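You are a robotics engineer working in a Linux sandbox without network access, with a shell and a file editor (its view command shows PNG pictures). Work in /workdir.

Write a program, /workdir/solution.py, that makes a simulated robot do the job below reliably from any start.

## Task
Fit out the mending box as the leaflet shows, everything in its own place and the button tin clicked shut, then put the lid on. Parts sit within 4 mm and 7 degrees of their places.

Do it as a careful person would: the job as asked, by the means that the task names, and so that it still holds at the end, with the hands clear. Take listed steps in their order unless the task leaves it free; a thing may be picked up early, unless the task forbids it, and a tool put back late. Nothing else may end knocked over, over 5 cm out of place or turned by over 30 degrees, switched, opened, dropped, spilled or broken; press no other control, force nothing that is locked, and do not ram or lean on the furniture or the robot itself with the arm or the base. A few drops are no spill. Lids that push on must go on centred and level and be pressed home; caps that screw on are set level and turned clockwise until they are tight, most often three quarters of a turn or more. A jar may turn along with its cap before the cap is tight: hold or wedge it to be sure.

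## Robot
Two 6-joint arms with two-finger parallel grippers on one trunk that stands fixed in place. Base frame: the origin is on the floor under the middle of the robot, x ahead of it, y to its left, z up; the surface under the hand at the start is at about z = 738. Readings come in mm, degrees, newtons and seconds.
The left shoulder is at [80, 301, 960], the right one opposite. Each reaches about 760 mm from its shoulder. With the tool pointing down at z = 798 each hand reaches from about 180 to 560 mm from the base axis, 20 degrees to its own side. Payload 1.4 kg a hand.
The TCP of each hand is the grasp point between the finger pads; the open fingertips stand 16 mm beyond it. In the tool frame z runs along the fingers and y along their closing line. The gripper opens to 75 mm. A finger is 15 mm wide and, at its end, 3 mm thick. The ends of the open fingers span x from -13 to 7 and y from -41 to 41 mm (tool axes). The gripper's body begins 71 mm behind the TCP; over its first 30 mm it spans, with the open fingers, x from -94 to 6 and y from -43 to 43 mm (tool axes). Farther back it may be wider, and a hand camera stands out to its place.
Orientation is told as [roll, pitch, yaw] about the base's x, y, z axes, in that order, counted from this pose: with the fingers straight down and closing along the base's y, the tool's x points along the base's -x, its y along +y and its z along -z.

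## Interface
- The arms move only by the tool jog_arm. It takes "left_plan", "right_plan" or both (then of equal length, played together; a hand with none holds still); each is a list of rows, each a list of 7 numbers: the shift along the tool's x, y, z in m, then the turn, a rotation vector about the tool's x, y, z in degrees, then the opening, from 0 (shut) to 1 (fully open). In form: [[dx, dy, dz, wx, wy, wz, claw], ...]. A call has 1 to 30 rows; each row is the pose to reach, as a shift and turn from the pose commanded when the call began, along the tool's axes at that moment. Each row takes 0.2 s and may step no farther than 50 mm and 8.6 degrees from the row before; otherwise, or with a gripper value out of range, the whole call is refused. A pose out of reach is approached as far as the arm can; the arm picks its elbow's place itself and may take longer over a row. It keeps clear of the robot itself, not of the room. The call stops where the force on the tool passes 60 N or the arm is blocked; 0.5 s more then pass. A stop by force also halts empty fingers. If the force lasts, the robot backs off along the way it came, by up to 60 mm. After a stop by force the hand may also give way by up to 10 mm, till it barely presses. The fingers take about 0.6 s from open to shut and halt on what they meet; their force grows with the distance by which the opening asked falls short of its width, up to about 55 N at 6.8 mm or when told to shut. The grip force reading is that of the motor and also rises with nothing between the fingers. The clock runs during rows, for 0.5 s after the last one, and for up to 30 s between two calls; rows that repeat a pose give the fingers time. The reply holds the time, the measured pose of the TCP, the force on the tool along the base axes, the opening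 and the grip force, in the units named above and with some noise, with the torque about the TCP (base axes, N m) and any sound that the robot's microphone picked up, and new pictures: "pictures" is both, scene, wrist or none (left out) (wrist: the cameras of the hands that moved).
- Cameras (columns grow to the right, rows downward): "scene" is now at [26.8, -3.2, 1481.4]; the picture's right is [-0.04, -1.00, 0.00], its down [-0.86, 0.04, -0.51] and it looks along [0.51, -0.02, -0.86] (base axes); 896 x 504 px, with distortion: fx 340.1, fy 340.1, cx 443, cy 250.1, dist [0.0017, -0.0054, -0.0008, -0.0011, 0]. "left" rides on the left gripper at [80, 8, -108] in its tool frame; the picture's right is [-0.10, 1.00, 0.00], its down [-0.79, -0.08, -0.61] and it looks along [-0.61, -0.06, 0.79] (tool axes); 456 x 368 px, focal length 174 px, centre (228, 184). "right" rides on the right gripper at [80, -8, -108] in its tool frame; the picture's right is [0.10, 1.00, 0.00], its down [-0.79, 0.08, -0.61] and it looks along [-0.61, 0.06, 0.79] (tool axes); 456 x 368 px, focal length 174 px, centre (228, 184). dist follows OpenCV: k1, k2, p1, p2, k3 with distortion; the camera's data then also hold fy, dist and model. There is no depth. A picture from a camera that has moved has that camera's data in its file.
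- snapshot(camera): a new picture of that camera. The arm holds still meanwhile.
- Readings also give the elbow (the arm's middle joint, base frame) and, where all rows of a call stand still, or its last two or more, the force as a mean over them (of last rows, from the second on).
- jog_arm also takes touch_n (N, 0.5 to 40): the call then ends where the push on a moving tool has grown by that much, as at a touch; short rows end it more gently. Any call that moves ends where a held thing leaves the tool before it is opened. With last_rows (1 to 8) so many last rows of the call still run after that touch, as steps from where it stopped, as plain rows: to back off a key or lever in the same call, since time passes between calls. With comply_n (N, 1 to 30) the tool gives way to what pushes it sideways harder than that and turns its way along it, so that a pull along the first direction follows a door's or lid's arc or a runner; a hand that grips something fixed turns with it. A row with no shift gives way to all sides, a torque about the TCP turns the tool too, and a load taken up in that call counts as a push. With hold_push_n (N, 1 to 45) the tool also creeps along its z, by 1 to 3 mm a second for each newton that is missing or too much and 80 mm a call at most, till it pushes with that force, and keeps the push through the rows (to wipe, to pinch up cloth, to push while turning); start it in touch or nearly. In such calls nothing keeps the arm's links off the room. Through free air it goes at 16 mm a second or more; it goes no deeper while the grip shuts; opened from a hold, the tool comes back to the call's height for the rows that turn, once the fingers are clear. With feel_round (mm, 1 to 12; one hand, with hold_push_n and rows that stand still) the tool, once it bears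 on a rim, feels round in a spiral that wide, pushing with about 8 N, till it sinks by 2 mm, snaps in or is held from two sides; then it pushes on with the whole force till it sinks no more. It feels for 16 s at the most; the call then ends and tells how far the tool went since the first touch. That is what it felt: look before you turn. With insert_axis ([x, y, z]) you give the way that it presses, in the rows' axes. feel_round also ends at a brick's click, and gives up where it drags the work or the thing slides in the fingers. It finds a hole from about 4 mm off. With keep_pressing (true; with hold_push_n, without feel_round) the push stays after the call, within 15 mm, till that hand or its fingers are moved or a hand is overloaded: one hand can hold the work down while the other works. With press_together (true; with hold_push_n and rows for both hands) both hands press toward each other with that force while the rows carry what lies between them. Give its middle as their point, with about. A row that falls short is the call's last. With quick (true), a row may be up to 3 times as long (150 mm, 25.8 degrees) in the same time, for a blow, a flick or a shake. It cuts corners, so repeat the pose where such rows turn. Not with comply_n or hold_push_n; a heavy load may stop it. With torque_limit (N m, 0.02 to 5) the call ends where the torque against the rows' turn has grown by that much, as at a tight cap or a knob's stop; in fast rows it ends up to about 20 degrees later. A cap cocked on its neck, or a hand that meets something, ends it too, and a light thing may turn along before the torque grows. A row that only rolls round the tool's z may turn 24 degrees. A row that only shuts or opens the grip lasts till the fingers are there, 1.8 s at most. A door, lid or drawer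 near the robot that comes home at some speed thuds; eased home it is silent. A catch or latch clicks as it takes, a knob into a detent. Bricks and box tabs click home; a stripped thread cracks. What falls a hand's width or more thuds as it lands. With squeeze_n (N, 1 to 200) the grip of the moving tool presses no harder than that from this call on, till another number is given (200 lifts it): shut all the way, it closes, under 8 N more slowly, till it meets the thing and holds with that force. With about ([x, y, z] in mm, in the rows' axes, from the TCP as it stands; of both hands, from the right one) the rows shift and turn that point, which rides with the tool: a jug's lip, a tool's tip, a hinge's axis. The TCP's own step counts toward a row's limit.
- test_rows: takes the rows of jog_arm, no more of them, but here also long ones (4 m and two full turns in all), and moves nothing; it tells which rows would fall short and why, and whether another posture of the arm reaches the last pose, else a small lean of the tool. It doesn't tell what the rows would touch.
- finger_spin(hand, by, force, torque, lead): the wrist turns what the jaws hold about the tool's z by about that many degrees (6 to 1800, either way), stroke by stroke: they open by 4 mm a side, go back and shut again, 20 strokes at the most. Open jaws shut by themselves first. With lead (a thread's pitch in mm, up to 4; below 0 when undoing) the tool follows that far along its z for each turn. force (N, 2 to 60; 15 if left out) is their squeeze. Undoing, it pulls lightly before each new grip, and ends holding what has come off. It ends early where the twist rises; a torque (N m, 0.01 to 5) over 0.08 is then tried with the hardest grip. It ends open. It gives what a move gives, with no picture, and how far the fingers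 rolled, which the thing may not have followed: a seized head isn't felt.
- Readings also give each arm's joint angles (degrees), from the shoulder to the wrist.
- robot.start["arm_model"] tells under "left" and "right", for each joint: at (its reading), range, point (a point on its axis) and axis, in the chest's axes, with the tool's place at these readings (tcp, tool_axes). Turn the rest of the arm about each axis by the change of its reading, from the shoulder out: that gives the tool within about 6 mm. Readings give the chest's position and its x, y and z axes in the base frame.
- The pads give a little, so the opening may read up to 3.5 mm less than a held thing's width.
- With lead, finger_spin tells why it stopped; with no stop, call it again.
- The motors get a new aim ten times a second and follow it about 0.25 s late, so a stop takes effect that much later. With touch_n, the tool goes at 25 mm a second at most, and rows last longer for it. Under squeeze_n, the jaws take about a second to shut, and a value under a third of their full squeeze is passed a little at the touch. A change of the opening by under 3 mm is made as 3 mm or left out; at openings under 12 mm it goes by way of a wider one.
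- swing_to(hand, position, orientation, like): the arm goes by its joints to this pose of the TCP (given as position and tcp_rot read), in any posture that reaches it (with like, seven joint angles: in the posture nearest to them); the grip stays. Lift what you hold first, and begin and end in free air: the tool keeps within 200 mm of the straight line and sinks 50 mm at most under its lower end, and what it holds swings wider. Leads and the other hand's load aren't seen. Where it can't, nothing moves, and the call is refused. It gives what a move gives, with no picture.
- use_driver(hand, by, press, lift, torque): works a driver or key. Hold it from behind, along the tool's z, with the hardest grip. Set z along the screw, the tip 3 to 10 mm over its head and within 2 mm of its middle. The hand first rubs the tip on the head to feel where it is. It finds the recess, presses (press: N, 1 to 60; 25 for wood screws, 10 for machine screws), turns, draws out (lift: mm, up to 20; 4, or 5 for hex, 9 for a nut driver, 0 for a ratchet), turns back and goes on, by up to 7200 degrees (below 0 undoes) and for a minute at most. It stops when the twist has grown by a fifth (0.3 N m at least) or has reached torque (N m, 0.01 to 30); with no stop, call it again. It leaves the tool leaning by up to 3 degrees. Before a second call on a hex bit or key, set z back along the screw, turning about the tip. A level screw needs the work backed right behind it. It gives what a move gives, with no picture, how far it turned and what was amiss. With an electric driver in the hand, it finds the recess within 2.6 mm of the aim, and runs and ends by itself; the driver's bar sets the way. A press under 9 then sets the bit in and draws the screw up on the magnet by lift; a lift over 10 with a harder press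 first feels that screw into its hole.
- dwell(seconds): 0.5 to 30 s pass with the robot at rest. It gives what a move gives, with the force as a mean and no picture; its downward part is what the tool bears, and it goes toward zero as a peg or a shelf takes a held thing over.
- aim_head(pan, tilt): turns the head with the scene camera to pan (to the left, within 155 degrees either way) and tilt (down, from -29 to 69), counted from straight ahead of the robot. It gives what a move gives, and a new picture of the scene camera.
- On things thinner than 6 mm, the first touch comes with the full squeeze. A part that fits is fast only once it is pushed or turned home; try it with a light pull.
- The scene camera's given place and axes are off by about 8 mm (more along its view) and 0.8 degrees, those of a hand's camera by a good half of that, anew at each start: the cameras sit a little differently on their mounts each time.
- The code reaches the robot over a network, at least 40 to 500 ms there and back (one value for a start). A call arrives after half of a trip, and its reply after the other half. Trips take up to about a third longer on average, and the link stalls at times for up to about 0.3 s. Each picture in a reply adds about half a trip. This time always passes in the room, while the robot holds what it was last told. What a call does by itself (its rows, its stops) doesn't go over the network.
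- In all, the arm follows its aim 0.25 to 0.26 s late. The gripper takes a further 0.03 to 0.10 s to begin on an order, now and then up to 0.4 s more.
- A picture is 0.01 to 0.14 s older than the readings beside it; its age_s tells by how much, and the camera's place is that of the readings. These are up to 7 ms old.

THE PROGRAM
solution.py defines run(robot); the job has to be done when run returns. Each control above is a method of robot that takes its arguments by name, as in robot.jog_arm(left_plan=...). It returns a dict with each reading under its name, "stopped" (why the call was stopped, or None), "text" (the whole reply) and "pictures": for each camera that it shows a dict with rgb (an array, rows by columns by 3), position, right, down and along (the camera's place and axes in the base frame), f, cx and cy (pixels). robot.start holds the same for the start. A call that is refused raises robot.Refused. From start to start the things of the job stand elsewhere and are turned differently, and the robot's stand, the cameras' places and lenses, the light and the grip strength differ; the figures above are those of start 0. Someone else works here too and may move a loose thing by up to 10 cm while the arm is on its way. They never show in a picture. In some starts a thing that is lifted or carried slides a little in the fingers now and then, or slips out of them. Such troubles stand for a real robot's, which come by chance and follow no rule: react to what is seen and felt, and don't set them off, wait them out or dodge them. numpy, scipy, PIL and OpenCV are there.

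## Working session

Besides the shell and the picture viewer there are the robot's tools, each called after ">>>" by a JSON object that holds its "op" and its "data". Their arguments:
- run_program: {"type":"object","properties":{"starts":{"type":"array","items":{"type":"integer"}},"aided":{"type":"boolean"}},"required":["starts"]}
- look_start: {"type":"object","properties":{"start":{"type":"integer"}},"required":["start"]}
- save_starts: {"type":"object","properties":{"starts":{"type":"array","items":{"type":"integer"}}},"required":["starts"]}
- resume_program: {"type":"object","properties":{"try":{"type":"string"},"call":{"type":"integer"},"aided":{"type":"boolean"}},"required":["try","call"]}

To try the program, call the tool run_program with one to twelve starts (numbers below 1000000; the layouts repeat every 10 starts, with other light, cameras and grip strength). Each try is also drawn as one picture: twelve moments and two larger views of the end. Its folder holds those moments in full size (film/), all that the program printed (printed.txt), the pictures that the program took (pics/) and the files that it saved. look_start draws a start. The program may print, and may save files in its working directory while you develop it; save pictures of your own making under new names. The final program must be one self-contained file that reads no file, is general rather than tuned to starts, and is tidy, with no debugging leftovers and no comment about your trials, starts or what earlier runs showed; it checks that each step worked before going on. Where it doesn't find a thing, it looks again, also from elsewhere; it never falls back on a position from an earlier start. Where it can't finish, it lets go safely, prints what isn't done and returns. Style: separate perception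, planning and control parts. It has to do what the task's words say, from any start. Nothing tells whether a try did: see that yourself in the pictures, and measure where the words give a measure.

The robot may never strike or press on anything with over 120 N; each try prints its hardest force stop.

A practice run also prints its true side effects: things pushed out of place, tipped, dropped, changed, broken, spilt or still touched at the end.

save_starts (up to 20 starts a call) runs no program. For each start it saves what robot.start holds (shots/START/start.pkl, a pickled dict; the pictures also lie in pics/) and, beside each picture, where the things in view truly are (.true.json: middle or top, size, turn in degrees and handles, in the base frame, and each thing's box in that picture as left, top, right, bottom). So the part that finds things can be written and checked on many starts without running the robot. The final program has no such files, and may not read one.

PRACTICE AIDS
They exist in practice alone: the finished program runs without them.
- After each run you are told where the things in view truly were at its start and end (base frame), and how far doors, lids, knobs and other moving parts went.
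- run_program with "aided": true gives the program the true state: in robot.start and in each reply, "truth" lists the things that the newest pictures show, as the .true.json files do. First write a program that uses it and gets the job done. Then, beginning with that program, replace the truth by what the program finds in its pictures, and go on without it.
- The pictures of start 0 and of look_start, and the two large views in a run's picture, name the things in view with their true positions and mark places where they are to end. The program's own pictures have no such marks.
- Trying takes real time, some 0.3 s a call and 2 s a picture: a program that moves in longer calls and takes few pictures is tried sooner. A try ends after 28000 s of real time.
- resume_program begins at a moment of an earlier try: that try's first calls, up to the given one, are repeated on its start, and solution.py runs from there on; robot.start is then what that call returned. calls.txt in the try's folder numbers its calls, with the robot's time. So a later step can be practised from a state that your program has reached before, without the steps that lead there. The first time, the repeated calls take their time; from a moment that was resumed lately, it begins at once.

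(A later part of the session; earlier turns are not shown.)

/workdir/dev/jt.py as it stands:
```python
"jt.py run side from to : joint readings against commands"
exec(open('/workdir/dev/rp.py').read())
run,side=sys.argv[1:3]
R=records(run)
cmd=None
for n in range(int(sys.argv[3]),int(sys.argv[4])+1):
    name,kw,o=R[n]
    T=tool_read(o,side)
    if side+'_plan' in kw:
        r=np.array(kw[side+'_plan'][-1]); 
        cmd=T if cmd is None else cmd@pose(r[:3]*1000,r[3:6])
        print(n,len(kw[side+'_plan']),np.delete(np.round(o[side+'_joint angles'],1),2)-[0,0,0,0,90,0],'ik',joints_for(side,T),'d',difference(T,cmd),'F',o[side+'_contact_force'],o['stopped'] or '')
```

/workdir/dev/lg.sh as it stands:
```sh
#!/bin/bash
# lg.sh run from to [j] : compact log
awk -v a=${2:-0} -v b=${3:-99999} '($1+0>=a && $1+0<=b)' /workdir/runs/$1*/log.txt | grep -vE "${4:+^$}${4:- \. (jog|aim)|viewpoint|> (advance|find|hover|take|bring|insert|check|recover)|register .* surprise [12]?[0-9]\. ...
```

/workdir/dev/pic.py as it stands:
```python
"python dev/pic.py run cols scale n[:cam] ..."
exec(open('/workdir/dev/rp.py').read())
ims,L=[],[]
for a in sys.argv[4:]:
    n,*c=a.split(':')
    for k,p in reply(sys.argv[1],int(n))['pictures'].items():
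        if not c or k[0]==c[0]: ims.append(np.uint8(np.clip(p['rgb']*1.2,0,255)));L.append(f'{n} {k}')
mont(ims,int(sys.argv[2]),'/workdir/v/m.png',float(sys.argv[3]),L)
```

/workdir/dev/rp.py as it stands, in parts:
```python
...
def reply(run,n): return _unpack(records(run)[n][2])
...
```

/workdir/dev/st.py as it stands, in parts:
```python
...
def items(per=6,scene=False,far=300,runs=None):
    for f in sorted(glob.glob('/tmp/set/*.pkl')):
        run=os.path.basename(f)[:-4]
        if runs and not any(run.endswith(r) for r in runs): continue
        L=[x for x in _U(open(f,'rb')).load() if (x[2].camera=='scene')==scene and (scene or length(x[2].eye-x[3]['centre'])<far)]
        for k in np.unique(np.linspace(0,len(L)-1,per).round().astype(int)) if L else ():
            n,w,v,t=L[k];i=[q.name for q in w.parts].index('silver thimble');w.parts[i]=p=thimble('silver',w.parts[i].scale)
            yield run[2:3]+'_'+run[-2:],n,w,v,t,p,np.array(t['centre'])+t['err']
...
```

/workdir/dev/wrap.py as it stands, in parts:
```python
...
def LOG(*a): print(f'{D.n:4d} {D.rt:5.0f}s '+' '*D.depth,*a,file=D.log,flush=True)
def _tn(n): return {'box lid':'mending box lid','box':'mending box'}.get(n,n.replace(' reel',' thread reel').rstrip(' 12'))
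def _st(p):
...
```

```bash
cd /workdir && X="path|viewpoint|search_for" W=170 dev/lg.sh 032_start39 95 210 | head -120
```

```text
101 lower 0.8
102 review short divider 2 True [617.1 -108.5 764.5] tilt 0 cert 0.36 terr [5.1 0.5 -3.5]
103 lower -0.8
105 put cost 13.7 [498 103 781] tilt 53 onward 10.4 tilt 0
108 in_hand short divider 2 agr 0.76 moved(tool) [3.5 -0.1 3.1 -0.1 0.1 -0.2] off seat [-92.5 -19.8 74.2 -0.2 -0.5 -0.3]  [5 1.1 -1.9]
110 in_hand short divider 2 agr 0.79 moved(tool) [-0.5 0.2 0.5 -0.1 -0 -0] off seat [-94.6 -18.5 50.7 -0.3 -0.5 -0.1]  [4 2.4 -2.3]
110 > dip
116 in_hand short divider 2 agr 0.65 moved(tool) [0.3 -0.1 0 0.1 0.1 -0] off seat [-94.4 -18.3 30.5 -0.3 -0.1 0]  [4.3 1.7 -1.5]
125 lower 2.1
125 sink True [-0.3 1.4 0.7]
131 review short divider 2 True [496.2 115.5 769.9] tilt 0 cert 0.38 terr [4.2 3.5 -2.1]
131 notch_side 0.00
133 review short divider 2 True [496.3 115.4 769.7] tilt 0 cert 0.45 terr [4.3 3.4 -2.3]
133 notch_side 0.00
136 review short divider 2 True [496.3 115.4 769.7] tilt 0 cert 0.48 terr [4.3 3.4 -2.3]
136 notch_side 0.00
138 review short divider 2 True [496.3 115.4 769.7] tilt 0 cert 0.49 terr [4.3 3.4 -2.3]
138 notch_side 0.00
138 review short divider 1 True [516.5 -98.1 766.4] tilt 0 cert 0.28 terr [4.5 1.9 -1.6]
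138 notch_side 0.00
138 pick short divider 2 cost 5.6 left [486 168 786] tilt 30 width 4 stations 1
140 review short divider 2 True [496.2 115.4 769.5] tilt 0 cert 0.45 terr [4.2 3.4 -2.5]
148 lower -0.4
149 review short divider 2 True [498.6 120.6 769.3] tilt 9 cert 0.30 terr [6.6 8.6 -2.7]
150 lower -0.8
152 put cost 1.9 [581 183 785] tilt 30 onward 0.0 tilt 0
155 register left agr 0.04 surprise inf box [543.7 122.7 736.8 10.8]
155 register left agr 0.04 surprise inf box [543.7 122.7 736.8 10.8]
155 register left agr 0.03 surprise inf box [543.7 122.7 736.8 10.8]
155 register left agr 0.08 surprise inf box [543.7 122.7 736.8 10.8]
155 register left agr 0.08 surprise inf box [543.7 122.7 736.8 10.8]
155 in_hand NONE
157 register left agr 0.04 surprise inf box [543.7 122.7 736.8 10.8]
157 register left agr 0.04 surprise inf box [543.7 122.7 736.8 10.8]
157 register left agr 0.11 surprise inf box [543.7 122.7 736.8 10.8]
157 register left agr 0.09 surprise inf box [543.7 122.7 736.8 10.8]
157 register left agr 0.09 surprise inf box [543.7 122.7 736.8 10.8]
157 in_hand short divider 2 agr 0.49 moved(tool) [-0.7 -0.7 4.3 -0.2 -1.8 -0.3] off seat [-9.7 4.5 38.3 0.2 1.8 1.1]  [4 4.2 -2.7]
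159 register left agr 0.06 surprise inf box [543.7 122.7 736.8 10.8]
159 register left agr 0.06 surprise inf box [543.7 122.7 736.8 10.8]
159 register left agr 0.10 surprise inf box [543.7 122.7 736.8 10.8]
159 register left agr 0.10 surprise inf box [543.7 122.7 736.8 10.8]
159 register left agr 0.10 surprise inf box [543.7 122.7 736.8 10.8]
167 register scene agr 0.00 surprise inf box [543.7 122.7 736.8 10.8]
167 register scene agr 0.00 surprise inf box [543.7 122.7 736.8 10.8]
167 MISHAP insert the box was not where it had been
168 put cost 0.6 [371 622 780] tilt 28 onward 0.0 tilt 0
170 in_hand NONE
170 > set_down
173 lower 27.3
175 ATTEMPT short divider 1 0 real 934 cpu 153
179 register right agr 0.14 surprise inf box [543.7 122.7 736.8 10.8]
179 register right agr 0.14 surprise inf box [543.7 122.7 736.8 10.8]
179 register right agr 0.15 surprise inf box [543.7 122.7 736.8 10.8]
179 register right agr 0.26 surprise inf box [543.7 122.7 736.8 10.8]
179 register right agr 0.26 surprise inf box [543.7 122.7 736.8 10.8]
179 review short divider 1 True [515.1 -99.2 764] tilt 0 cert 0.38 terr [3.1 0.8 -4]
179 notch_side 0.81
179 review box lid False [594.4 -254.4 774.8] tilt 0 cert 0.24 terr [3.4 -2.4 -5.2]
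179 notch_side 0.81
179 pick short divider 1 cost 4.2 right [476 -107 776] tilt 45 width 4 stations 1
181 register right agr 0.06 surprise inf box [543.7 122.7 736.8 10.8]
181 register right agr 0.06 surprise inf box [543.7 122.7 736.8 10.8]
181 register right agr 0.15 surprise inf box [543.7 122.7 736.8 10.8]
181 register right agr 0.19 surprise inf box [543.7 122.7 736.8 10.8]
181 register right agr 0.19 surprise inf box [543.7 122.7 736.8 10.8]
181 review short divider 1 True [515.5 -99.5 764.7] tilt 0 cert 0.44 terr [3.5 0.5 -3.3]
190 lower -0.4
191 review short divider 1 True [515.6 -100.5 764.9] tilt 0 cert 0.37 terr [3.6 -0.5 -3.1]
192 lower -0.7
194 put cost 2.6 [504 75 781] tilt 45 onward 0.0 tilt 0
198 register left agr 0.05 surprise inf box [543.7 122.7 736.8 10.8]
198 register left agr 0.05 surprise inf box [543.7 122.7 736.8 10.8]
198 register left agr 0.08 surprise inf box [543.7 122.7 736.8 10.8]
198 register left agr 0.12 surprise inf box [543.7 122.7 736.8 10.8]
198 register left agr 0.12 surprise inf box [543.7 122.7 736.8 10.8]
198 register right agr 0.03 surprise inf box [543.7 122.7 736.8 10.8]
198 register right agr 0.03 surprise inf box [543.7 122.7 736.8 10.8]
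198 register right agr 0.03 surprise inf box [543.7 122.7 736.8 10.8]
198 register right agr 0.08 surprise inf box [543.7 122.7 736.8 10.8]
198 register right agr 0.08 surprise inf box [543.7 122.7 736.8 10.8]
205 register scene agr 0.00 surprise inf box [543.7 122.7 736.8 10.8]
205 register scene agr 0.01 surprise inf box [543.7 122.7 736.8 10.8]
205 register scene agr 0.33 surprise inf box [341.6 682.6 736.8 1.5]
205 register scene agr 0.31 surprise inf box [341.6 682.6 736.8 1.5]
205 MISHAP bring the box was not where it had been
206 put cost 1.2 [424 96 770] tilt 45 onward 0.0 tilt 0
210 in_hand short divider 1 agr 0.83 moved(tool) [-1 -0.4 0.9 0.1 0 0.1] off seat [159.5 -556.1 77.6 -0.1 0.2 -46.5] own-only 0 [6.1 0.2 -2.5]
210 > set_down
```

```bash
cd /workdir && python dev/jt.py 032_start39 left 146 156; python dev/pic.py 032_start39 3 1.1 140 149 155 157
```

```text
146 1 [ 12.6  41.   92.8  34.3 -27.4 -66. ] ik [-12.6  41.1  92.7  34.3  27.4  65.9] d [0. 0. 0. 0. 0. 0.] F [0.1, 0.6, 0.0] 
147 1 [ 12.6  41.7  93.   33.3 -27.4 -66. ] ik [-12.6  41.6  93.1  33.3  27.5  66. ] d [ 0.3  0.2 -0.2 -0.1 -0.1 -0. ] F [-0.6, 0.0, -0.3] 
148 1 [ 12.6  41.9  93.4  32.8 -27.4 -66. ] ik [-12.6  42.   93.3  32.8  27.4  66. ] d [-0.5  0.2 -0.6  0.   0.  -0. ] F [0.0, -0.7, 1.0] 
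149 1 [ 12.6  41.9  93.4  32.8 -27.4 -66. ] ik [-12.6  42.   93.3  32.8  27.4  66. ] d [-0.5  0.2 -0.6  0.   0.  -0. ] F [0.4, -0.9, 0.4] 
150 2 [ 14.3  37.  102.7  21.6 -22.4 -66.2] ik [-14.3  36.9 102.7  21.6  22.4  66.1] d [-0.7 -0.5 -1.9 -0.3  0.2  0.3] F [1.0, -0.8, -1.4] 
151 1 [ 14.3  36.9 103.   21.3 -22.6 -64.5] ik [-14.3  36.9 103.   21.3  22.5  64.5] d [-2.5 -1.  -2.4 -0.8  0.9  1.7] F [3.8, -1.1, 3.3] 
152 10 [ 14.1  28.7  94.8  42.2 -21.3 -63.6] ik [-14.1  28.8  94.7  42.4  21.3  63.6] d [-16.4   8.1 -11.6   2.1   4.6   1.2] F [0.7, -0.2, -8.3] 
153 16 [  8.4  61.7  39.7  71.9 -26.3 -67.7] ik [-8.4 61.7 39.8 71.8 26.3 67.7] d [-13.4   8.2  -9.9   2.5   3.4   1. ] F [-4.5, 0.9, -9.1] 
155 1 [  8.4  61.9  39.2  72.2 -26.3 -67.7] ik [-8.4 61.9 39.2 72.3 26.3 67.7] d [-13.    8.3  -9.    2.5   3.4   1. ] F [-2.5, 0.6, -7.5] 
156 2 [  8.5  61.5  45.8  64.8 -26.9 -67.8] ik [-8.4 61.4 45.9 64.7 26.9 67.7] d [-14.7   9.  -12.    2.7   3.5   1.1] F [3.9, -0.7, -7.0] 
```

View /workdir/v/m.png

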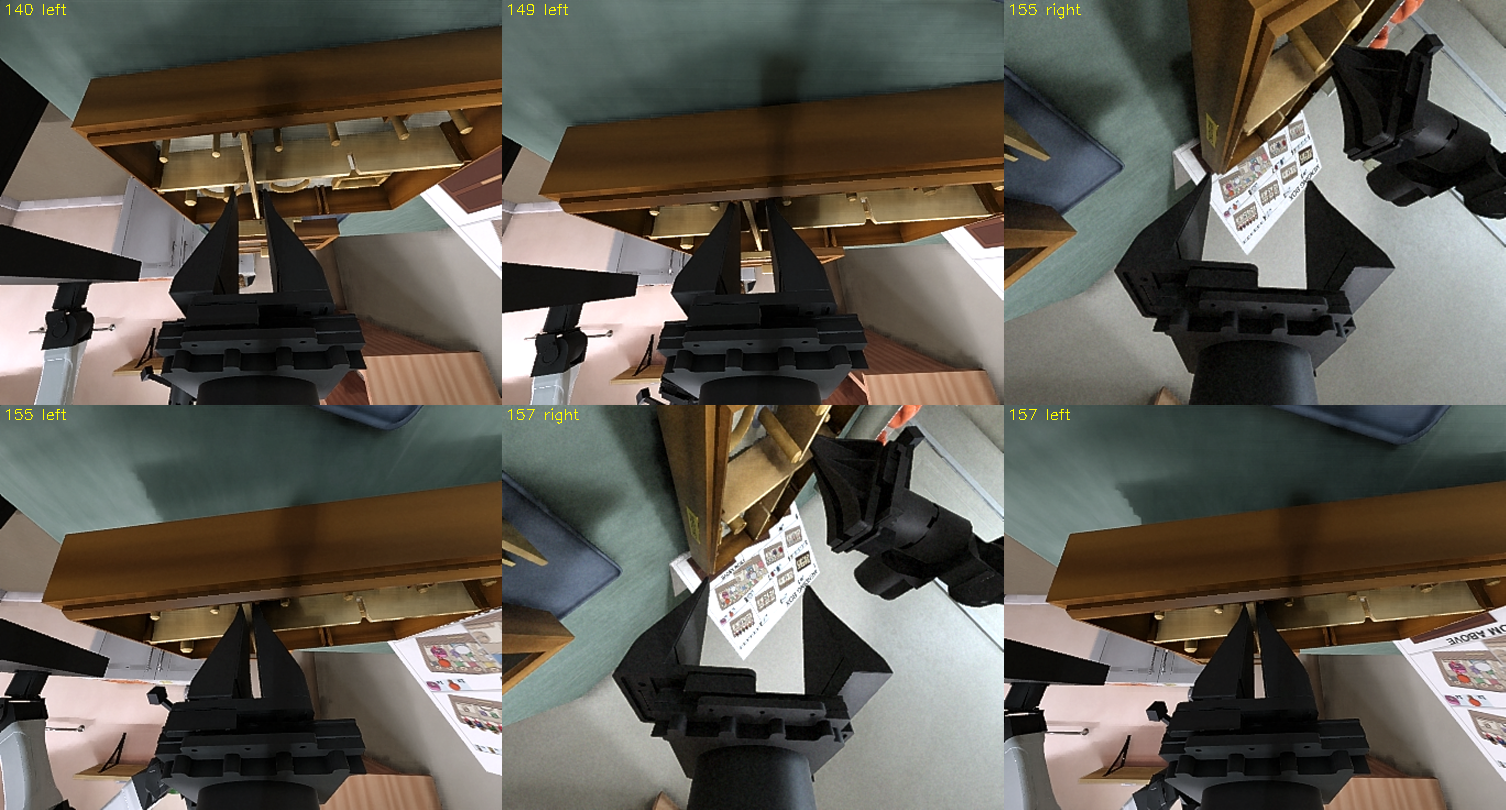

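```bash
cd /workdir && X="path|viewpoint|search_for" W=190 dev/lg.sh 032_start35 795 975 | head -120
```

```text
799 seen_through 0.15 agr 0.91
799 check_seat long divider True off [-0.2 -1.1 -0.3 0.1 -0.1 0] [503.6 -124.2 773.7] tilt 0 cert 0.28 terr [4.6 -1.2 -1.3]
799 seen_through 0.18 agr 0.87
799 check_seat short divider 1 True off [-1.8 -0 -0.3 -0.4 0.3 0.2] [491.4 -72.9 773.7] tilt 1 cert 0.34 terr [3.4 0.1 -1.3]
799 seen_through 0.08 agr 0.86
799 check_seat short divider 2 True off [1.6 -0.2 -0.6 0 0.1 -0.1] [475.6 -164.6 773.4] tilt 0 cert 0.49 terr [5.6 -0.6 -1.6]
799 seen_through 0.23 agr 0.80
799 check_seat white reel True off [0.1 1.2 -0.2 1 0.5 -0] [561.2 -16.6 778.9] tilt 1 cert 0.39 terr [5.2 1.4 -1.1]
799 seen_through 0.04 agr 0.76
799 check_seat yellow reel True off [0.4 1.4 -0 0.9 -0.4 0] [552.2 -59 779.1] tilt 1 cert 0.41 terr [6.2 1 -0.9]
799 seen_through 0.04 agr 0.54
799 check_seat red reel True off [0.4 1 0.2 1.8 -0.6 -0] [541.9 -108.5 779.3] tilt 2 cert 0.30 terr [5.9 0.5 -0.7]
799 seen_through 0.07 agr 0.58
799 check_seat green reel True off [0.2 0.1 -0 0.4 -0.1 -0] [533.1 -151.4 779.1] tilt 0 cert 0.16 terr [5.1 -0.4 -0.9]
799 seen_through 0.00 agr 0.71
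799 check_seat blue reel True off [1.4 -0.9 -0.8 -1.6 -1.9 -0] [523.2 -200.1 778.3] tilt 2 cert 0.38 terr [5.2 -1.1 -1.7]
799 seen_through 0.00 agr 0.00
799 check_seat black reel False off [-0.3 -1.1 0.8 -0.5 -0.4 -0] [513.4 -243.5 780] tilt 1 cert 0.50 terr [4.4 -1.5 -0]
801 seen_through 0.07 agr 0.65
801 check_seat black reel True off [-3.2 -1.8 2.1 -0.3 1.2 -0] [511 -244.2 781.2] tilt 1 cert 0.50 terr [2 -2.2 1.2]
801 seen_through 0.05 agr 0.69
801 check_seat green needle case True off [-1.4 -0.9 0.3 -0.3 1.7 0] [484.2 -98.5 785.1] tilt 2 cert 0.34 terr [4.2 -0.5 -0.9]
801 seen_through 0.13 agr 0.77
801 check_seat purple needle case True off [1.7 -1 -0.3 -0.4 -0.9 -0] [477.3 -139.1 784.6] tilt 1 cert 0.33 terr [5.3 -0.1 -1.4]
801 seen_through 0.17 agr 0.63
801 check_seat gold thimble True off [0.5 0.8 1.2 0.1 0.9 -0] [504.4 -5.8 794.6] tilt 1 cert 0.67 terr [5.4 1.2 -0.4]
801 seen_through 0.16 agr 0.65
801 check_seat silver thimble True off [-0.7 0.7 1.2 -0.6 0.3 0] [494.6 -46.3 794.6] tilt 1 cert 0.71 terr [5.6 0.7 -0.4]
801 seen_through 0.02 agr 0.63
801 check_seat pin cushion True off [0.3 0.9 2.7 0.3 0.1 -0] [450.2 -15.7 782.6] tilt 0 cert 0.55 terr [5.2 1.3 1.6]
801 seen_through 0.03 agr 0.82
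801 check_seat tin lid True off [0.6 0.2 0.7 1.9 2.2 0] [431.5 -107.7 797.7] tilt 3 cert 0.47
801 seen_through 0.00 agr 0.31
801 check_seat darning mushroom True off [-0.4 0.1 0.3 0.1 1.1 0] [453.4 -207.7 785.1] tilt 1 cert 0.46
801 seen_through 0.01 agr 0.71
801 check_seat tape measure True off [-0.1 -0.9 -0.8 0 -0.2 -0.4] [405.4 -198.7 777.5] tilt 90 cert 0.57
803 review box lid True [360 -460.8 781] tilt 0 cert 0.31 terr [5 -1.8 -2]
803 pick box lid cost 0.8 right [359 -461 810] tilt 15 width 13 stations 1
805 review box lid True [359.5 -461.4 780.6] tilt 0 cert 0.39 terr [4.5 -2.4 -2.4]
813 lower -0.8
814 review box lid True [360 -460.8 781] tilt 0 cert 0.31 terr [5 -1.8 -2]
815 lower -1.6
817 MISHAP take the fingers did not close on it as they should
817 ATTEMPT box lid 1.0 real 2039 cpu 270
817 > inspect
822 seen_through 0.00 agr 0.98
822 check_seat long divider True off [0.1 -0.5 0.8 -0.7 -0 -0] [503.9 -123.2 774.7] tilt 1 cert 0.28 terr [4.9 -0.2 -0.3]
822 seen_through 0.10 agr 0.93
822 check_seat short divider 1 True off [-0.2 -0.1 -0.4 -0.1 0.2 0.1] [492.9 -73.1 773.6] tilt 0 cert 0.34 terr [4.9 -0.1 -1.4]
822 seen_through 0.05 agr 0.86
822 check_seat short divider 2 True off [1.5 -1.2 -0.5 -1.2 0.3 -0.2] [475.6 -165.2 773.4] tilt 1 cert 0.49 terr [5.6 -1.2 -1.6]
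822 seen_through 0.18 agr 0.66
822 check_seat white reel True off [-0.6 0.2 -0.3 0.4 1.3 0] [560.8 -17.2 778.8] tilt 1 cert 0.39 terr [4.8 0.8 -1.2]
822 seen_through 0.04 agr 0.64
822 check_seat yellow reel True off [0 1 -0.2 0.9 0 -0] [551.9 -59.3 778.9] tilt 1 cert 0.41 terr [5.9 0.7 -1.1]
822 seen_through 0.03 agr 0.50
822 check_seat red reel True off [-0.5 0.5 0.2 1.8 0.3 0] [541.4 -109 779.3] tilt 2 cert 0.30 terr [5.4 0 -0.7]
822 seen_through 0.04 agr 0.68
822 check_seat green reel True off [-0 0.1 -0.8 0.3 0.2 -0] [532.9 -151.3 778.3] tilt 0 cert 0.16 terr [4.9 -0.3 -1.7]
822 seen_through 0.00 agr 0.00
822 check_seat blue reel False off [1.4 -0.9 -0.8 -1.6 -1.9 -0] [523.2 -200.1 778.3] tilt 2 cert 0.38 terr [5.2 -1.1 -1.7]
824 seen_through 0.05 agr 0.51
824 check_seat blue reel True off [-0.3 0.1 0.4 0.8 0.4 -0] [522.6 -200.1 779.5] tilt 1 cert 0.38 terr [4.6 -1.1 -0.5]
824 seen_through 0.00 agr 0.00
824 check_seat black reel False off [-3.2 -1.8 2.1 -0.3 1.2 -0] [511.2 -244.1 781.2] tilt 1 cert 0.50 terr [2.2 -2.1 1.2]
826 seen_through 0.00 agr 0.71
826 check_seat black reel True off [0.2 -1.1 1 0.7 -0.7 -0] [513.7 -243.8 780.2] tilt 1 cert 0.50 terr [4.7 -1.8 0.2]
826 seen_through 0.35 agr 0.65
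826 check_seat green needle case True off [-1 -0.6 -0.3 -0 1.3 0] [484.4 -98.1 784.5] tilt 1 cert 0.34 terr [4.4 -0.1 -1.5]
826 seen_through 0.02 agr 0.62
826 check_seat purple needle case True off [-0.3 -0.9 0.1 -0 0.9 0] [476.4 -139 784.9] tilt 1 cert 0.33 terr [4.4 -0 -1.1]
826 seen_through 0.32 agr 0.60
826 check_seat gold thimble True off [0.1 1.3 0.4 0.6 2.6 -0] [504.3 -5.2 793.8] tilt 3 cert 0.67 terr [5.3 1.8 -1.2]
826 seen_through 0.12 agr 0.63
826 check_seat silver thimble True off [-0.8 -0.1 1.3 -1.7 0.8 0] [494.5 -46.7 794.7] tilt 2 cert 0.71 terr [5.5 0.3 -0.3]
826 seen_through 0.06 agr 0.68
826 check_seat pin cushion True off [0.4 0.5 2.5 0.2 0.7 -0] [450.5 -15.7 782.4] tilt 1 cert 0.55 terr [5.5 1.3 1.4]
826 seen_through 0.07 agr 0.69
826 check_seat tin lid True off [-0.1 0.5 0.6 0.4 -3.1 0] [430.2 -107.1 797.7] tilt 3 cert 0.47
826 seen_through 0.00 agr 0.55
826 check_seat darning mushroom True off [0.2 -0.1 -0.4 0 0.4 -0] [453.7 -207.6 784.4] tilt 0 cert 0.46
826 seen_through 0.03 agr 0.62
826 check_seat tape measure True off [0.3 -1.7 -0.7 -1 -0.6 0] [405.9 -199.3 777.6] tilt 91 cert 0.57
828 review box lid True [358.3 -459.8 780.2] tilt 0 cert 0.34 terr [3.3 -0.8 -2.8]
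830 review box lid True [357.7 -461.8 781.6] tilt 0 cert 0.37 terr [2.7 -2.8 -1.4]
830 pick box lid cost 0.8 right [357 -461 810] tilt 15 width 13 stations 1
832 review box lid True [358 -460.8 780.5] tilt 0 cert 0.41 terr [3 -1.8 -2.5]
840 lower -0.8
841 review box lid True [357.7 -461.8 781.6] tilt 0 cert 0.38 terr [2.7 -2.8 -1.4]
842 lower -0.4
844 put cost 0.6 [483 -119 851] tilt 15 onward 0.0 tilt 0
848 register left agr 0.07 surprise inf box [483.5 -118.5 741.8 -101.8]
848 register right agr 0.01 surprise inf box [483.5 -118.5 741.8 -101.8]
848 in_hand box lid agr 0.46 moved(tool) [-1.7 0.4 1.3 -0.6 -2.6 0.1] off seat [-4 -3.2 33 1.8 0.8 0.3]  [4.9 2.2 -1.7]
848 put cost 0.5 [483 -118 852] tilt 12 onward 0.0 tilt 0
854 register left agr 0.12 surprise inf box [483.5 -118.5 741.8 -101.8]
854 register right agr 0.01 surprise inf box [483.5 -118.5 741.8 -101.8]
854 in_hand box lid agr 0.57 moved(tool) [-0 -0.1 -0.1 0 -0.1 -0] off seat [-0.5 -1.7 35.4 0 0.4 0.1]  [6.1 0.8 -0.2]
855 droop [-0.6 2 -2.5 0 0.3 0]
857 register left agr 0.08 surprise inf box [483.5 -118.5 741.8 -101.8]
857 register right agr 0.04 surprise inf box [483.5 -118.5 741.8 -101.8]
857 in_hand box lid agr 0.54 moved(tool) [-0.9 3.8 -0.2 -3.8 -0.8 -0.1] off seat [-7.1 5.7 23.4 2.8 4.2 0.5]  [4.8 1.6 -3.3]
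859 register left agr 0.11 surprise inf box [483.5 -118.5 741.8 -101.8]
859 register right agr 0.04 surprise inf box [483.5 -118.5 741.8 -101.8]
859 in_hand box lid agr 0.42 moved(tool) [-4.5 3.8 0.5 -3.7 -0.1 0.2] off seat [-7.3 7.6 21.6 2.5 4.4 0.1]  [5.8 4.7 -3.1]
861 register left agr 0.07 surprise inf box [483.5 -118.5 741.8 -101.8]
861 register right agr 0.02 surprise inf box [483.5 -118.5 741.8 -101.8]
861 in_hand NONE
863 lower 21.9
866 lower 20.7
866 sink False [-0 -0.6 17.1]
868 register left agr 0.11 surprise inf box [483.5 -118.5 741.8 -101.8]
868 register right agr 0.01 surprise inf box [483.5 -118.5 741.8 -101.8]
868 in_hand box lid agr 0.46 moved(tool) [-1.3 -3.4 1.2 3.5 -3 0] off seat [-7.2 0.1 45.4 1.5 -2.4 -0.1]  [6.9 2.8 2.7]
870 register left agr 0.07 surprise inf box [483.5 -118.5 741.8 -101.8]
870 register right agr 0.03 surprise inf box [483.5 -118.5 741.8 -101.8]
870 in_hand NONE
872 lower 21.5
875 lower 20.4
875 sink False [1.3 -2.7 17.1]
```

```bash
cd /workdir && python dev/jt.py 032_start35 right 852 876; python dev/pic.py 032_start35 3 1.1 826 848 857 859 870
```

```text
854 1 [ 24.2  45.9  60.8  68.4  -9.9 -57.2] ik [ 24.2  45.8  60.8  68.3  -9.9 -57.2] d [0. 0. 0. 0. 0. 0.] F [-0.7, -1.6, -10.7] 
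855 22 [ 24.4  46.   60.3  68.6  -9.8 -56.8] ik [ 24.4  46.   60.3  68.6  -9.8 -56.8] d [-0.1  2.2  0.7 -0.  -0.  -0.1] F [1.8, 0.5, -10.1] 
856 2 [ 24.2  45.5  63.8  65.3 -11.  -56.4] ik [ 24.2  45.7  63.6  65.4 -11.  -56.5] d [-2.1  3.2 11.2  1.2  0.7 -0.5] F [7.8, -1.5, 6.1] 
857 1 [ 24.2  45.6  63.8  65.2 -11.1 -56.3] ik [ 24.2  45.6  63.8  65.2 -11.1 -56.2] d [-2.2  3.5 10.7  1.3  0.7 -0.7] F [4.9, -1.2, 4.3] 
858 1 [ 25.   42.5  69.9  59.6  -8.4 -54.9] ik [ 25.   42.5  69.9  59.6  -8.5 -54.9] d [-5.1  4.8 11.   2.1  1.4 -0.7] F [4.0, -1.1, 7.9] 
859 1 [ 25.   42.5  69.9  59.6  -8.4 -54.8] ik [ 25.   42.4  70.   59.5  -8.4 -54.8] d [-5.1  4.9 11.   2.1  1.3 -0.8] F [3.4, -1.0, 6.3] 
860 1 [ 25.7  39.2  76.3  53.2  -5.7 -54.3] ik [ 25.7  39.3  76.2  53.3  -5.7 -54.3] d [-5.4  7.9 10.8  2.6  1.5 -0.7] F [5.5, -0.3, 10.8] 
861 1 [ 25.8  39.   76.8  52.8  -5.3 -54.1] ik [ 25.8  39.   76.8  52.8  -5.3 -54. ] d [-5.6  7.2 10.7  2.4  1.1 -1. ] F [4.5, -0.6, 10.3] 
862 1 [ 25.8  39.   77.1  52.4  -4.8 -54.6] ik [ 25.8  39.   77.1  52.4  -4.8 -54.6] d [-5.5  6.9 14.3  2.4  1.  -0.8] F [3.4, 0.7, 14.4] 
863 1 [ 25.8  39.1  76.8  52.8  -4.7 -54.5] ik [ 25.8  39.1  76.8  52.8  -4.8 -54.5] d [-5.8  6.7 12.3  2.3  1.2 -0.9] F [1.9, -0.3, 8.0] 
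864 22 [ 26.1  39.5  76.4  53.   -3.7 -54.5] ik [ 26.1  39.5  76.4  53.   -3.8 -54.6] d [-4.3  4.8 12.1  1.4  0.6 -0.7] F [4.2, 0.0, 12.1] 
865 1 [ 26.   39.4  76.8  52.5  -3.8 -54.7] ik [ 26.   39.5  76.7  52.6  -3.8 -54.7] d [-4.1  4.3 15.9  1.4  0.6 -0.7] F [2.9, 0.8, 19.2] 
866 1 [ 26.   39.4  76.7  52.6  -3.7 -54.7] ik [ 26.1  39.5  76.6  52.7  -3.6 -54.7] d [-4.   4.5 13.5  1.3  0.5 -0.7] F [1.8, -0.4, 12.9] 
867 4 [ 26.4  38.4  71.8  60.6  -4.1 -54.3] ik [ 26.5  38.4  71.7  60.6  -4.1 -54.2] d [-12.1   4.5   0.4   1.2   2.8  -0.7] F [-1.2, -0.1, -6.4] 
868 1 [ 26.4  38.3  71.8  60.7  -4.2 -54.3] ik [ 26.4  38.4  71.7  60.7  -4.2 -54.4] d [-12.5   4.2   0.7   1.2   2.9  -0.6] F [0.7, 0.7, -5.5] 
869 3 [ 25.9  44.6  67.   62.   -4.2 -55. ] ik [ 25.9  44.5  67.   62.   -4.2 -55. ] d [-8.1  4.8  8.4  1.7  2.  -0.7] F [-1.5, -2.1, 4.7] 
870 1 [ 25.9  44.6  66.9  62.   -4.2 -55.2] ik [ 25.8  44.6  66.9  62.1  -4.2 -55.2] d [-7.6  4.6  8.5  1.7  2.  -0.5] F [0.1, -0.6, 5.5] 
871 1 [ 25.7  44.5  67.3  61.6  -4.1 -55.3] ik [ 25.7  44.5  67.3  61.7  -4.  -55.3] d [-8.1  4.8 12.3  1.6  1.9 -0.4] F [2.3, 1.4, 13.0] 
872 1 [ 25.8  44.5  67.2  61.7  -4.  -55.2] ik [ 25.8  44.4  67.4  61.6  -3.9 -55.2] d [-8.3  5.1  9.5  1.6  1.9 -0.5] F [0.0, -0.4, 5.7] 
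873 22 [ 26.1  44.7  67.   61.7  -3.2 -55. ] ik [ 26.1  44.7  67.   61.8  -3.1 -55. ] d [-6.9  3.2  9.8  0.8  1.4 -0.5] F [2.4, -1.5, 8.0] 
874 1 [ 26.2  44.6  67.4  61.4  -3.  -55. ] ik [ 26.2  44.7  67.3  61.3  -2.9 -54.9] d [-6.6  2.3 13.7  0.7  1.2 -0.7] F [3.1, -0.9, 14.5] 
875 1 [ 26.2  44.5  67.5  61.3  -2.9 -55. ] ik [ 26.3  44.4  67.6  61.2  -2.9 -55. ] d [-6.9  2.4 11.5  0.7  1.1 -0.6] F [2.2, -1.8, 9.0] 
876 4 [ 26.5  44.4  60.9  69.1  -2.6 -54.9] ik [ 26.6  44.4  60.8  69.3  -2.6 -54.8] d [-9.5  4.5  0.6  0.8  2.7 -0.5] F [-0.2, -1.6, -11.0] 
```

View /workdir/v/m.png

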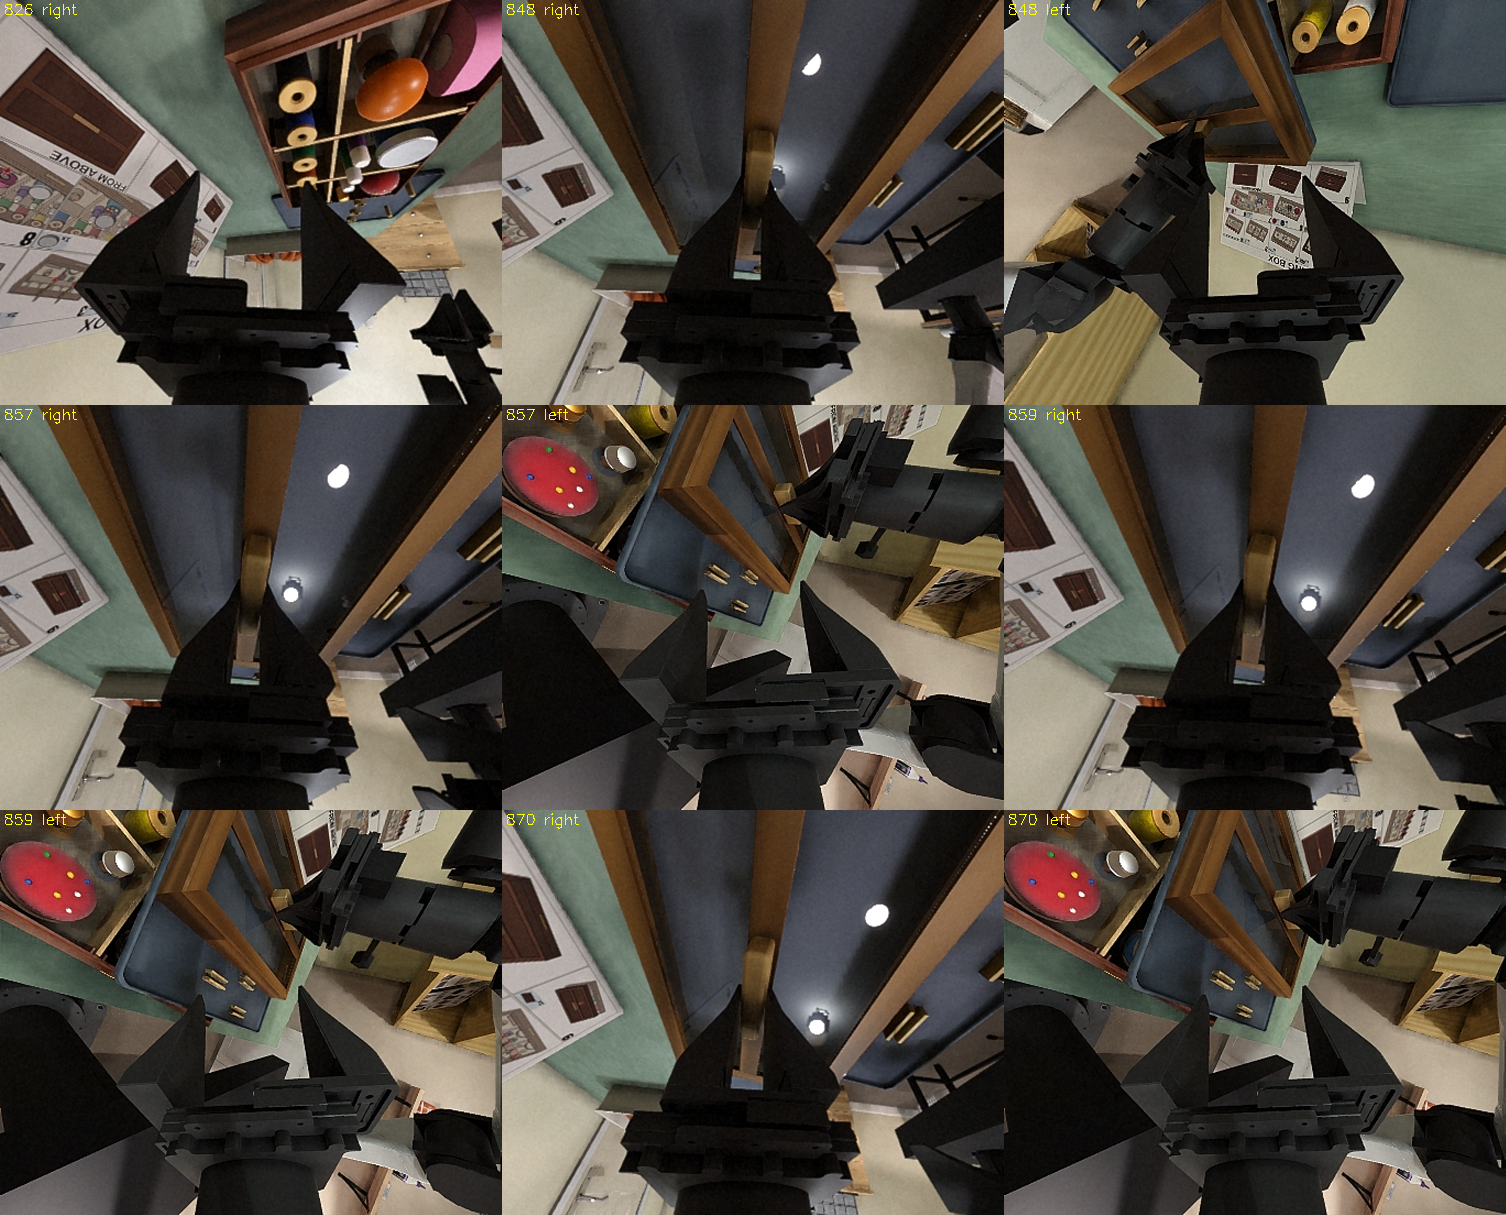

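```bash
cd /workdir && python dev/jt.py 032_start35 right 810 818; python dev/jt.py 032_start35 right 839 848; python - <<'E'
exec(open('/workdir/dev/rp.py').read())
for n in (815,816,817,843,844):
    o=reply('032_start35',n);print(n,o['right_grip_width'],o['right_grasp_force'],o['stopped'],o['text'][:200].replace('\n','|'))
for n in (0,803,814,828,841,848):
    o=reply('032_start35',n);print(n,[{k:v for k,v in t.items() if k in('centre','yaw','tilt','size','turn')} for t in o['truth'] if t['name']=='mending box lid'])
E
python dev/pic.py 032_start35 2 1.5 803 828 830 832
```

```text
810 1 [-27.1  21.8 116.   30.2  -3.  -16.8] ik [-27.2  21.8 115.9  30.2  -3.1 -16.9] d [0. 0. 0. 0. 0. 0.] F [-0.2, -0.4, 1.1] 
811 1 [-27.2  22.4 116.6  28.8  -3.1 -16.8] ik [-27.2  22.4 116.6  28.9  -3.  -16.8] d [-0.3 -0.3  0.  -0.2 -0.1 -0.2] F [0.0, 0.3, 0.7] 
812 1 [-27.3  23.1 117.   27.8  -3.1 -16.9] ik [-27.3  23.1 116.9  27.8  -3.  -16.8] d [-0.4 -0.6 -0.4 -0.1 -0.1 -0.2] F [-0.2, 0.2, 0.6] 
813 1 [-27.3  23.8 117.   27.1  -3.  -16.8] ik [-27.3  23.9 116.9  27.2  -3.1 -16.8] d [ 0.6 -0.5 -1.2 -0.  -0.  -0.1] F [1.2, 0.0, -0.3] 
814 1 [-27.3  23.8 117.   27.1  -3.  -16.8] ik [-27.3  23.9 116.9  27.2  -3.1 -16.8] d [ 0.6 -0.5 -1.2 -0.  -0.  -0.1] F [-0.7, -0.3, 0.1] 
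815 1 [-27.3  23.6 117.4  27.   -3.1 -16.5] ik [-27.3  23.6 117.4  27.1  -3.1 -16.5] d [-1.1 -0.3 -2.7  0.   0.1 -0.3] F [0.9, -0.7, 0.0] 
816 1 [-27.3  23.7 117.2  27.3  -3.1 -16.5] ik [-27.3  23.6 117.2  27.2  -3.1 -16.6] d [-0.8 -0.6 -2.1  0.   0.1 -0.3] F [0.7, 1.5, -0.6] 
817 1 [-27.3  23.6 117.2  27.2  -3.1 -16.5] ik [-27.3  23.7 117.2  27.2  -3.1 -16.5] d [-0.6 -0.5 -2.1  0.   0.1 -0.3] F [-0.9, -0.4, -0.4] 
818 24 [ 15.3  41.8  71.8  58.7  -4.5 -54.4] ik [ 15.3  41.8  71.9  58.7  -4.5 -54.4] d [-0.6 -1.3 -0.4  0.  -0.2 -0.6] F [-2.5, 0.2, 0.0] 
839 1 [-27.3  22.7 117.3  27.8  -3.1 -17.1] ik [-27.3  22.7 117.3  27.7  -3.1 -17.1] d [0. 0. 0. 0. 0. 0.] F [0.0, 0.0, 0.3] 
840 1 [-27.2  23.4 117.7  26.8  -3.1 -17. ] ik [-27.2  23.4 117.8  26.8  -3.2 -17.1] d [-0.1  1.3 -0.8  0.1  0.1  0.1] F [0.5, 0.1, 0.3] 
841 1 [-27.2  23.4 117.7  26.8  -3.1 -17. ] ik [-27.2  23.3 117.8  26.8  -3.2 -17.1] d [-0.1  1.3 -0.7  0.1  0.1  0.1] F [-0.2, -0.4, -0.4] 
842 1 [-27.3  23.  117.9  26.8  -3.2 -17. ] ik [-27.3  22.9 117.9  26.7  -3.2 -17. ] d [ 0.   1.2 -0.7  0.1 -0.1 -0.1] F [0.3, 0.4, -0.1] 
843 1 [-27.3  23.  117.9  26.8  -3.1 -16.9] ik [-27.3  22.9 117.9  26.8  -3.1 -16.9] d [-0.3  1.2 -0.7  0.   0.1 -0.2] F [-0.1, 0.0, 2.0] 
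844 10 [-27.3  14.6 107.8  46.7  -2.3 -17.3] ik [-27.3  14.5 107.8  46.7  -2.3 -17.3] d [-4.9  1.  -6.3 -0.1  1.5  0.3] F [-0.3, 0.1, -13.3] 
845 24 [ 17.4  41.3  69.1  63.3 -10.9 -53.3] ik [ 17.4  41.3  69.2  63.2 -10.9 -53.3] d [-0.5 -1.1 -9.3 -0.3  0.3  0.1] F [1.9, 0.5, -11.6] 
846 3 [ 23.   44.3  64.   66.6 -11.8 -58.5] ik [ 23.   44.3  63.9  66.7 -11.8 -58.5] d [-2.6 -5.3 -6.5 -0.8  0.7  0.4] F [0.0, -2.8, -6.4] 
848 1 [ 23.1  44.3  64.   66.5 -11.8 -58.1] ik [ 23.1  44.3  64.   66.5 -11.8 -58.1] d [-2.9 -4.1 -6.5 -0.7  0.7  0.1] F [-0.5, -0.7, -8.8] 
815 34.5 0.0 None t: 1702.3|left_position: [334.7, 273.6, 974.9]|left_tcp_rot: [-5.3, -6.5, 33.5]|left_contact_force: [-0.6, 0.2, -0.9]|left_torque: [-0.03, 0.01, -0.03]|left_grip_width: 75.0|left_grasp_force: 0.0|left
816 20.1 53.9 None t: 1703.5|left_position: [334.7, 273.6, 974.9]|left_tcp_rot: [-5.3, -6.5, 33.5]|left_contact_force: [-0.7, -0.5, -0.6]|left_mean force: [-0.75, 0.14, -0.25]|left_torque: [-0.01, -0.02, 0.03]|left_grip
817 31.2 0.0 None t: 1704.7|left_position: [334.7, 273.6, 974.9]|left_tcp_rot: [-5.3, -6.5, 33.5]|left_contact_force: [-0.2, 0.5, 0.4]|left_mean force: [-0.22, 0.21, -0.12]|left_torque: [-0.01, 0.01, 0.03]|left_grip_wi
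843 14.4 53.9 None t: 1761.5|left_position: [334.7, 273.6, 974.9]|left_tcp_rot: [-5.3, -6.5, 33.5]|left_contact_force: [-0.4, -0.2, -0.3]|left_mean force: [-0.42, -0.08, -0.35]|left_torque: [0.0, 0.01, -0.01]|left_grip_
844 14.1 54.3 None t: 1764.3|left_position: [334.7, 273.6, 974.9]|left_tcp_rot: [-5.3, -6.5, 33.5]|left_contact_force: [0.0, -0.7, -0.6]|left_torque: [0.0, 0.0, 0.02]|left_grip_width: 75.0|left_grasp_force: 0.0|left_joi
0 [{'centre': [355.0, -458.0, 783.0], 'size': [298.0, 195.0, 67.0], 'yaw': -14.0, 'tilt': 0}]
803 [{'centre': [355.0, -459.0, 783.0], 'size': [298.0, 195.0, 67.0], 'yaw': -14.0, 'tilt': 0}]
814 [{'centre': [355.0, -459.0, 783.0], 'size': [298.0, 195.0, 67.0], 'yaw': -14.0, 'tilt': 0}]
828 [{'centre': [355.0, -459.0, 783.0], 'size': [298.0, 195.0, 67.0], 'yaw': -14.0, 'tilt': 0}]
841 [{'centre': [355.0, -459.0, 783.0], 'size': [298.0, 195.0, 67.0], 'yaw': -14.0, 'tilt': 0}]
848 [{'centre': [475.0, -125.0, 857.0], 'size': [298.0, 195.0, 67.0], 'yaw': 78.0, 'tilt': 2}]
```

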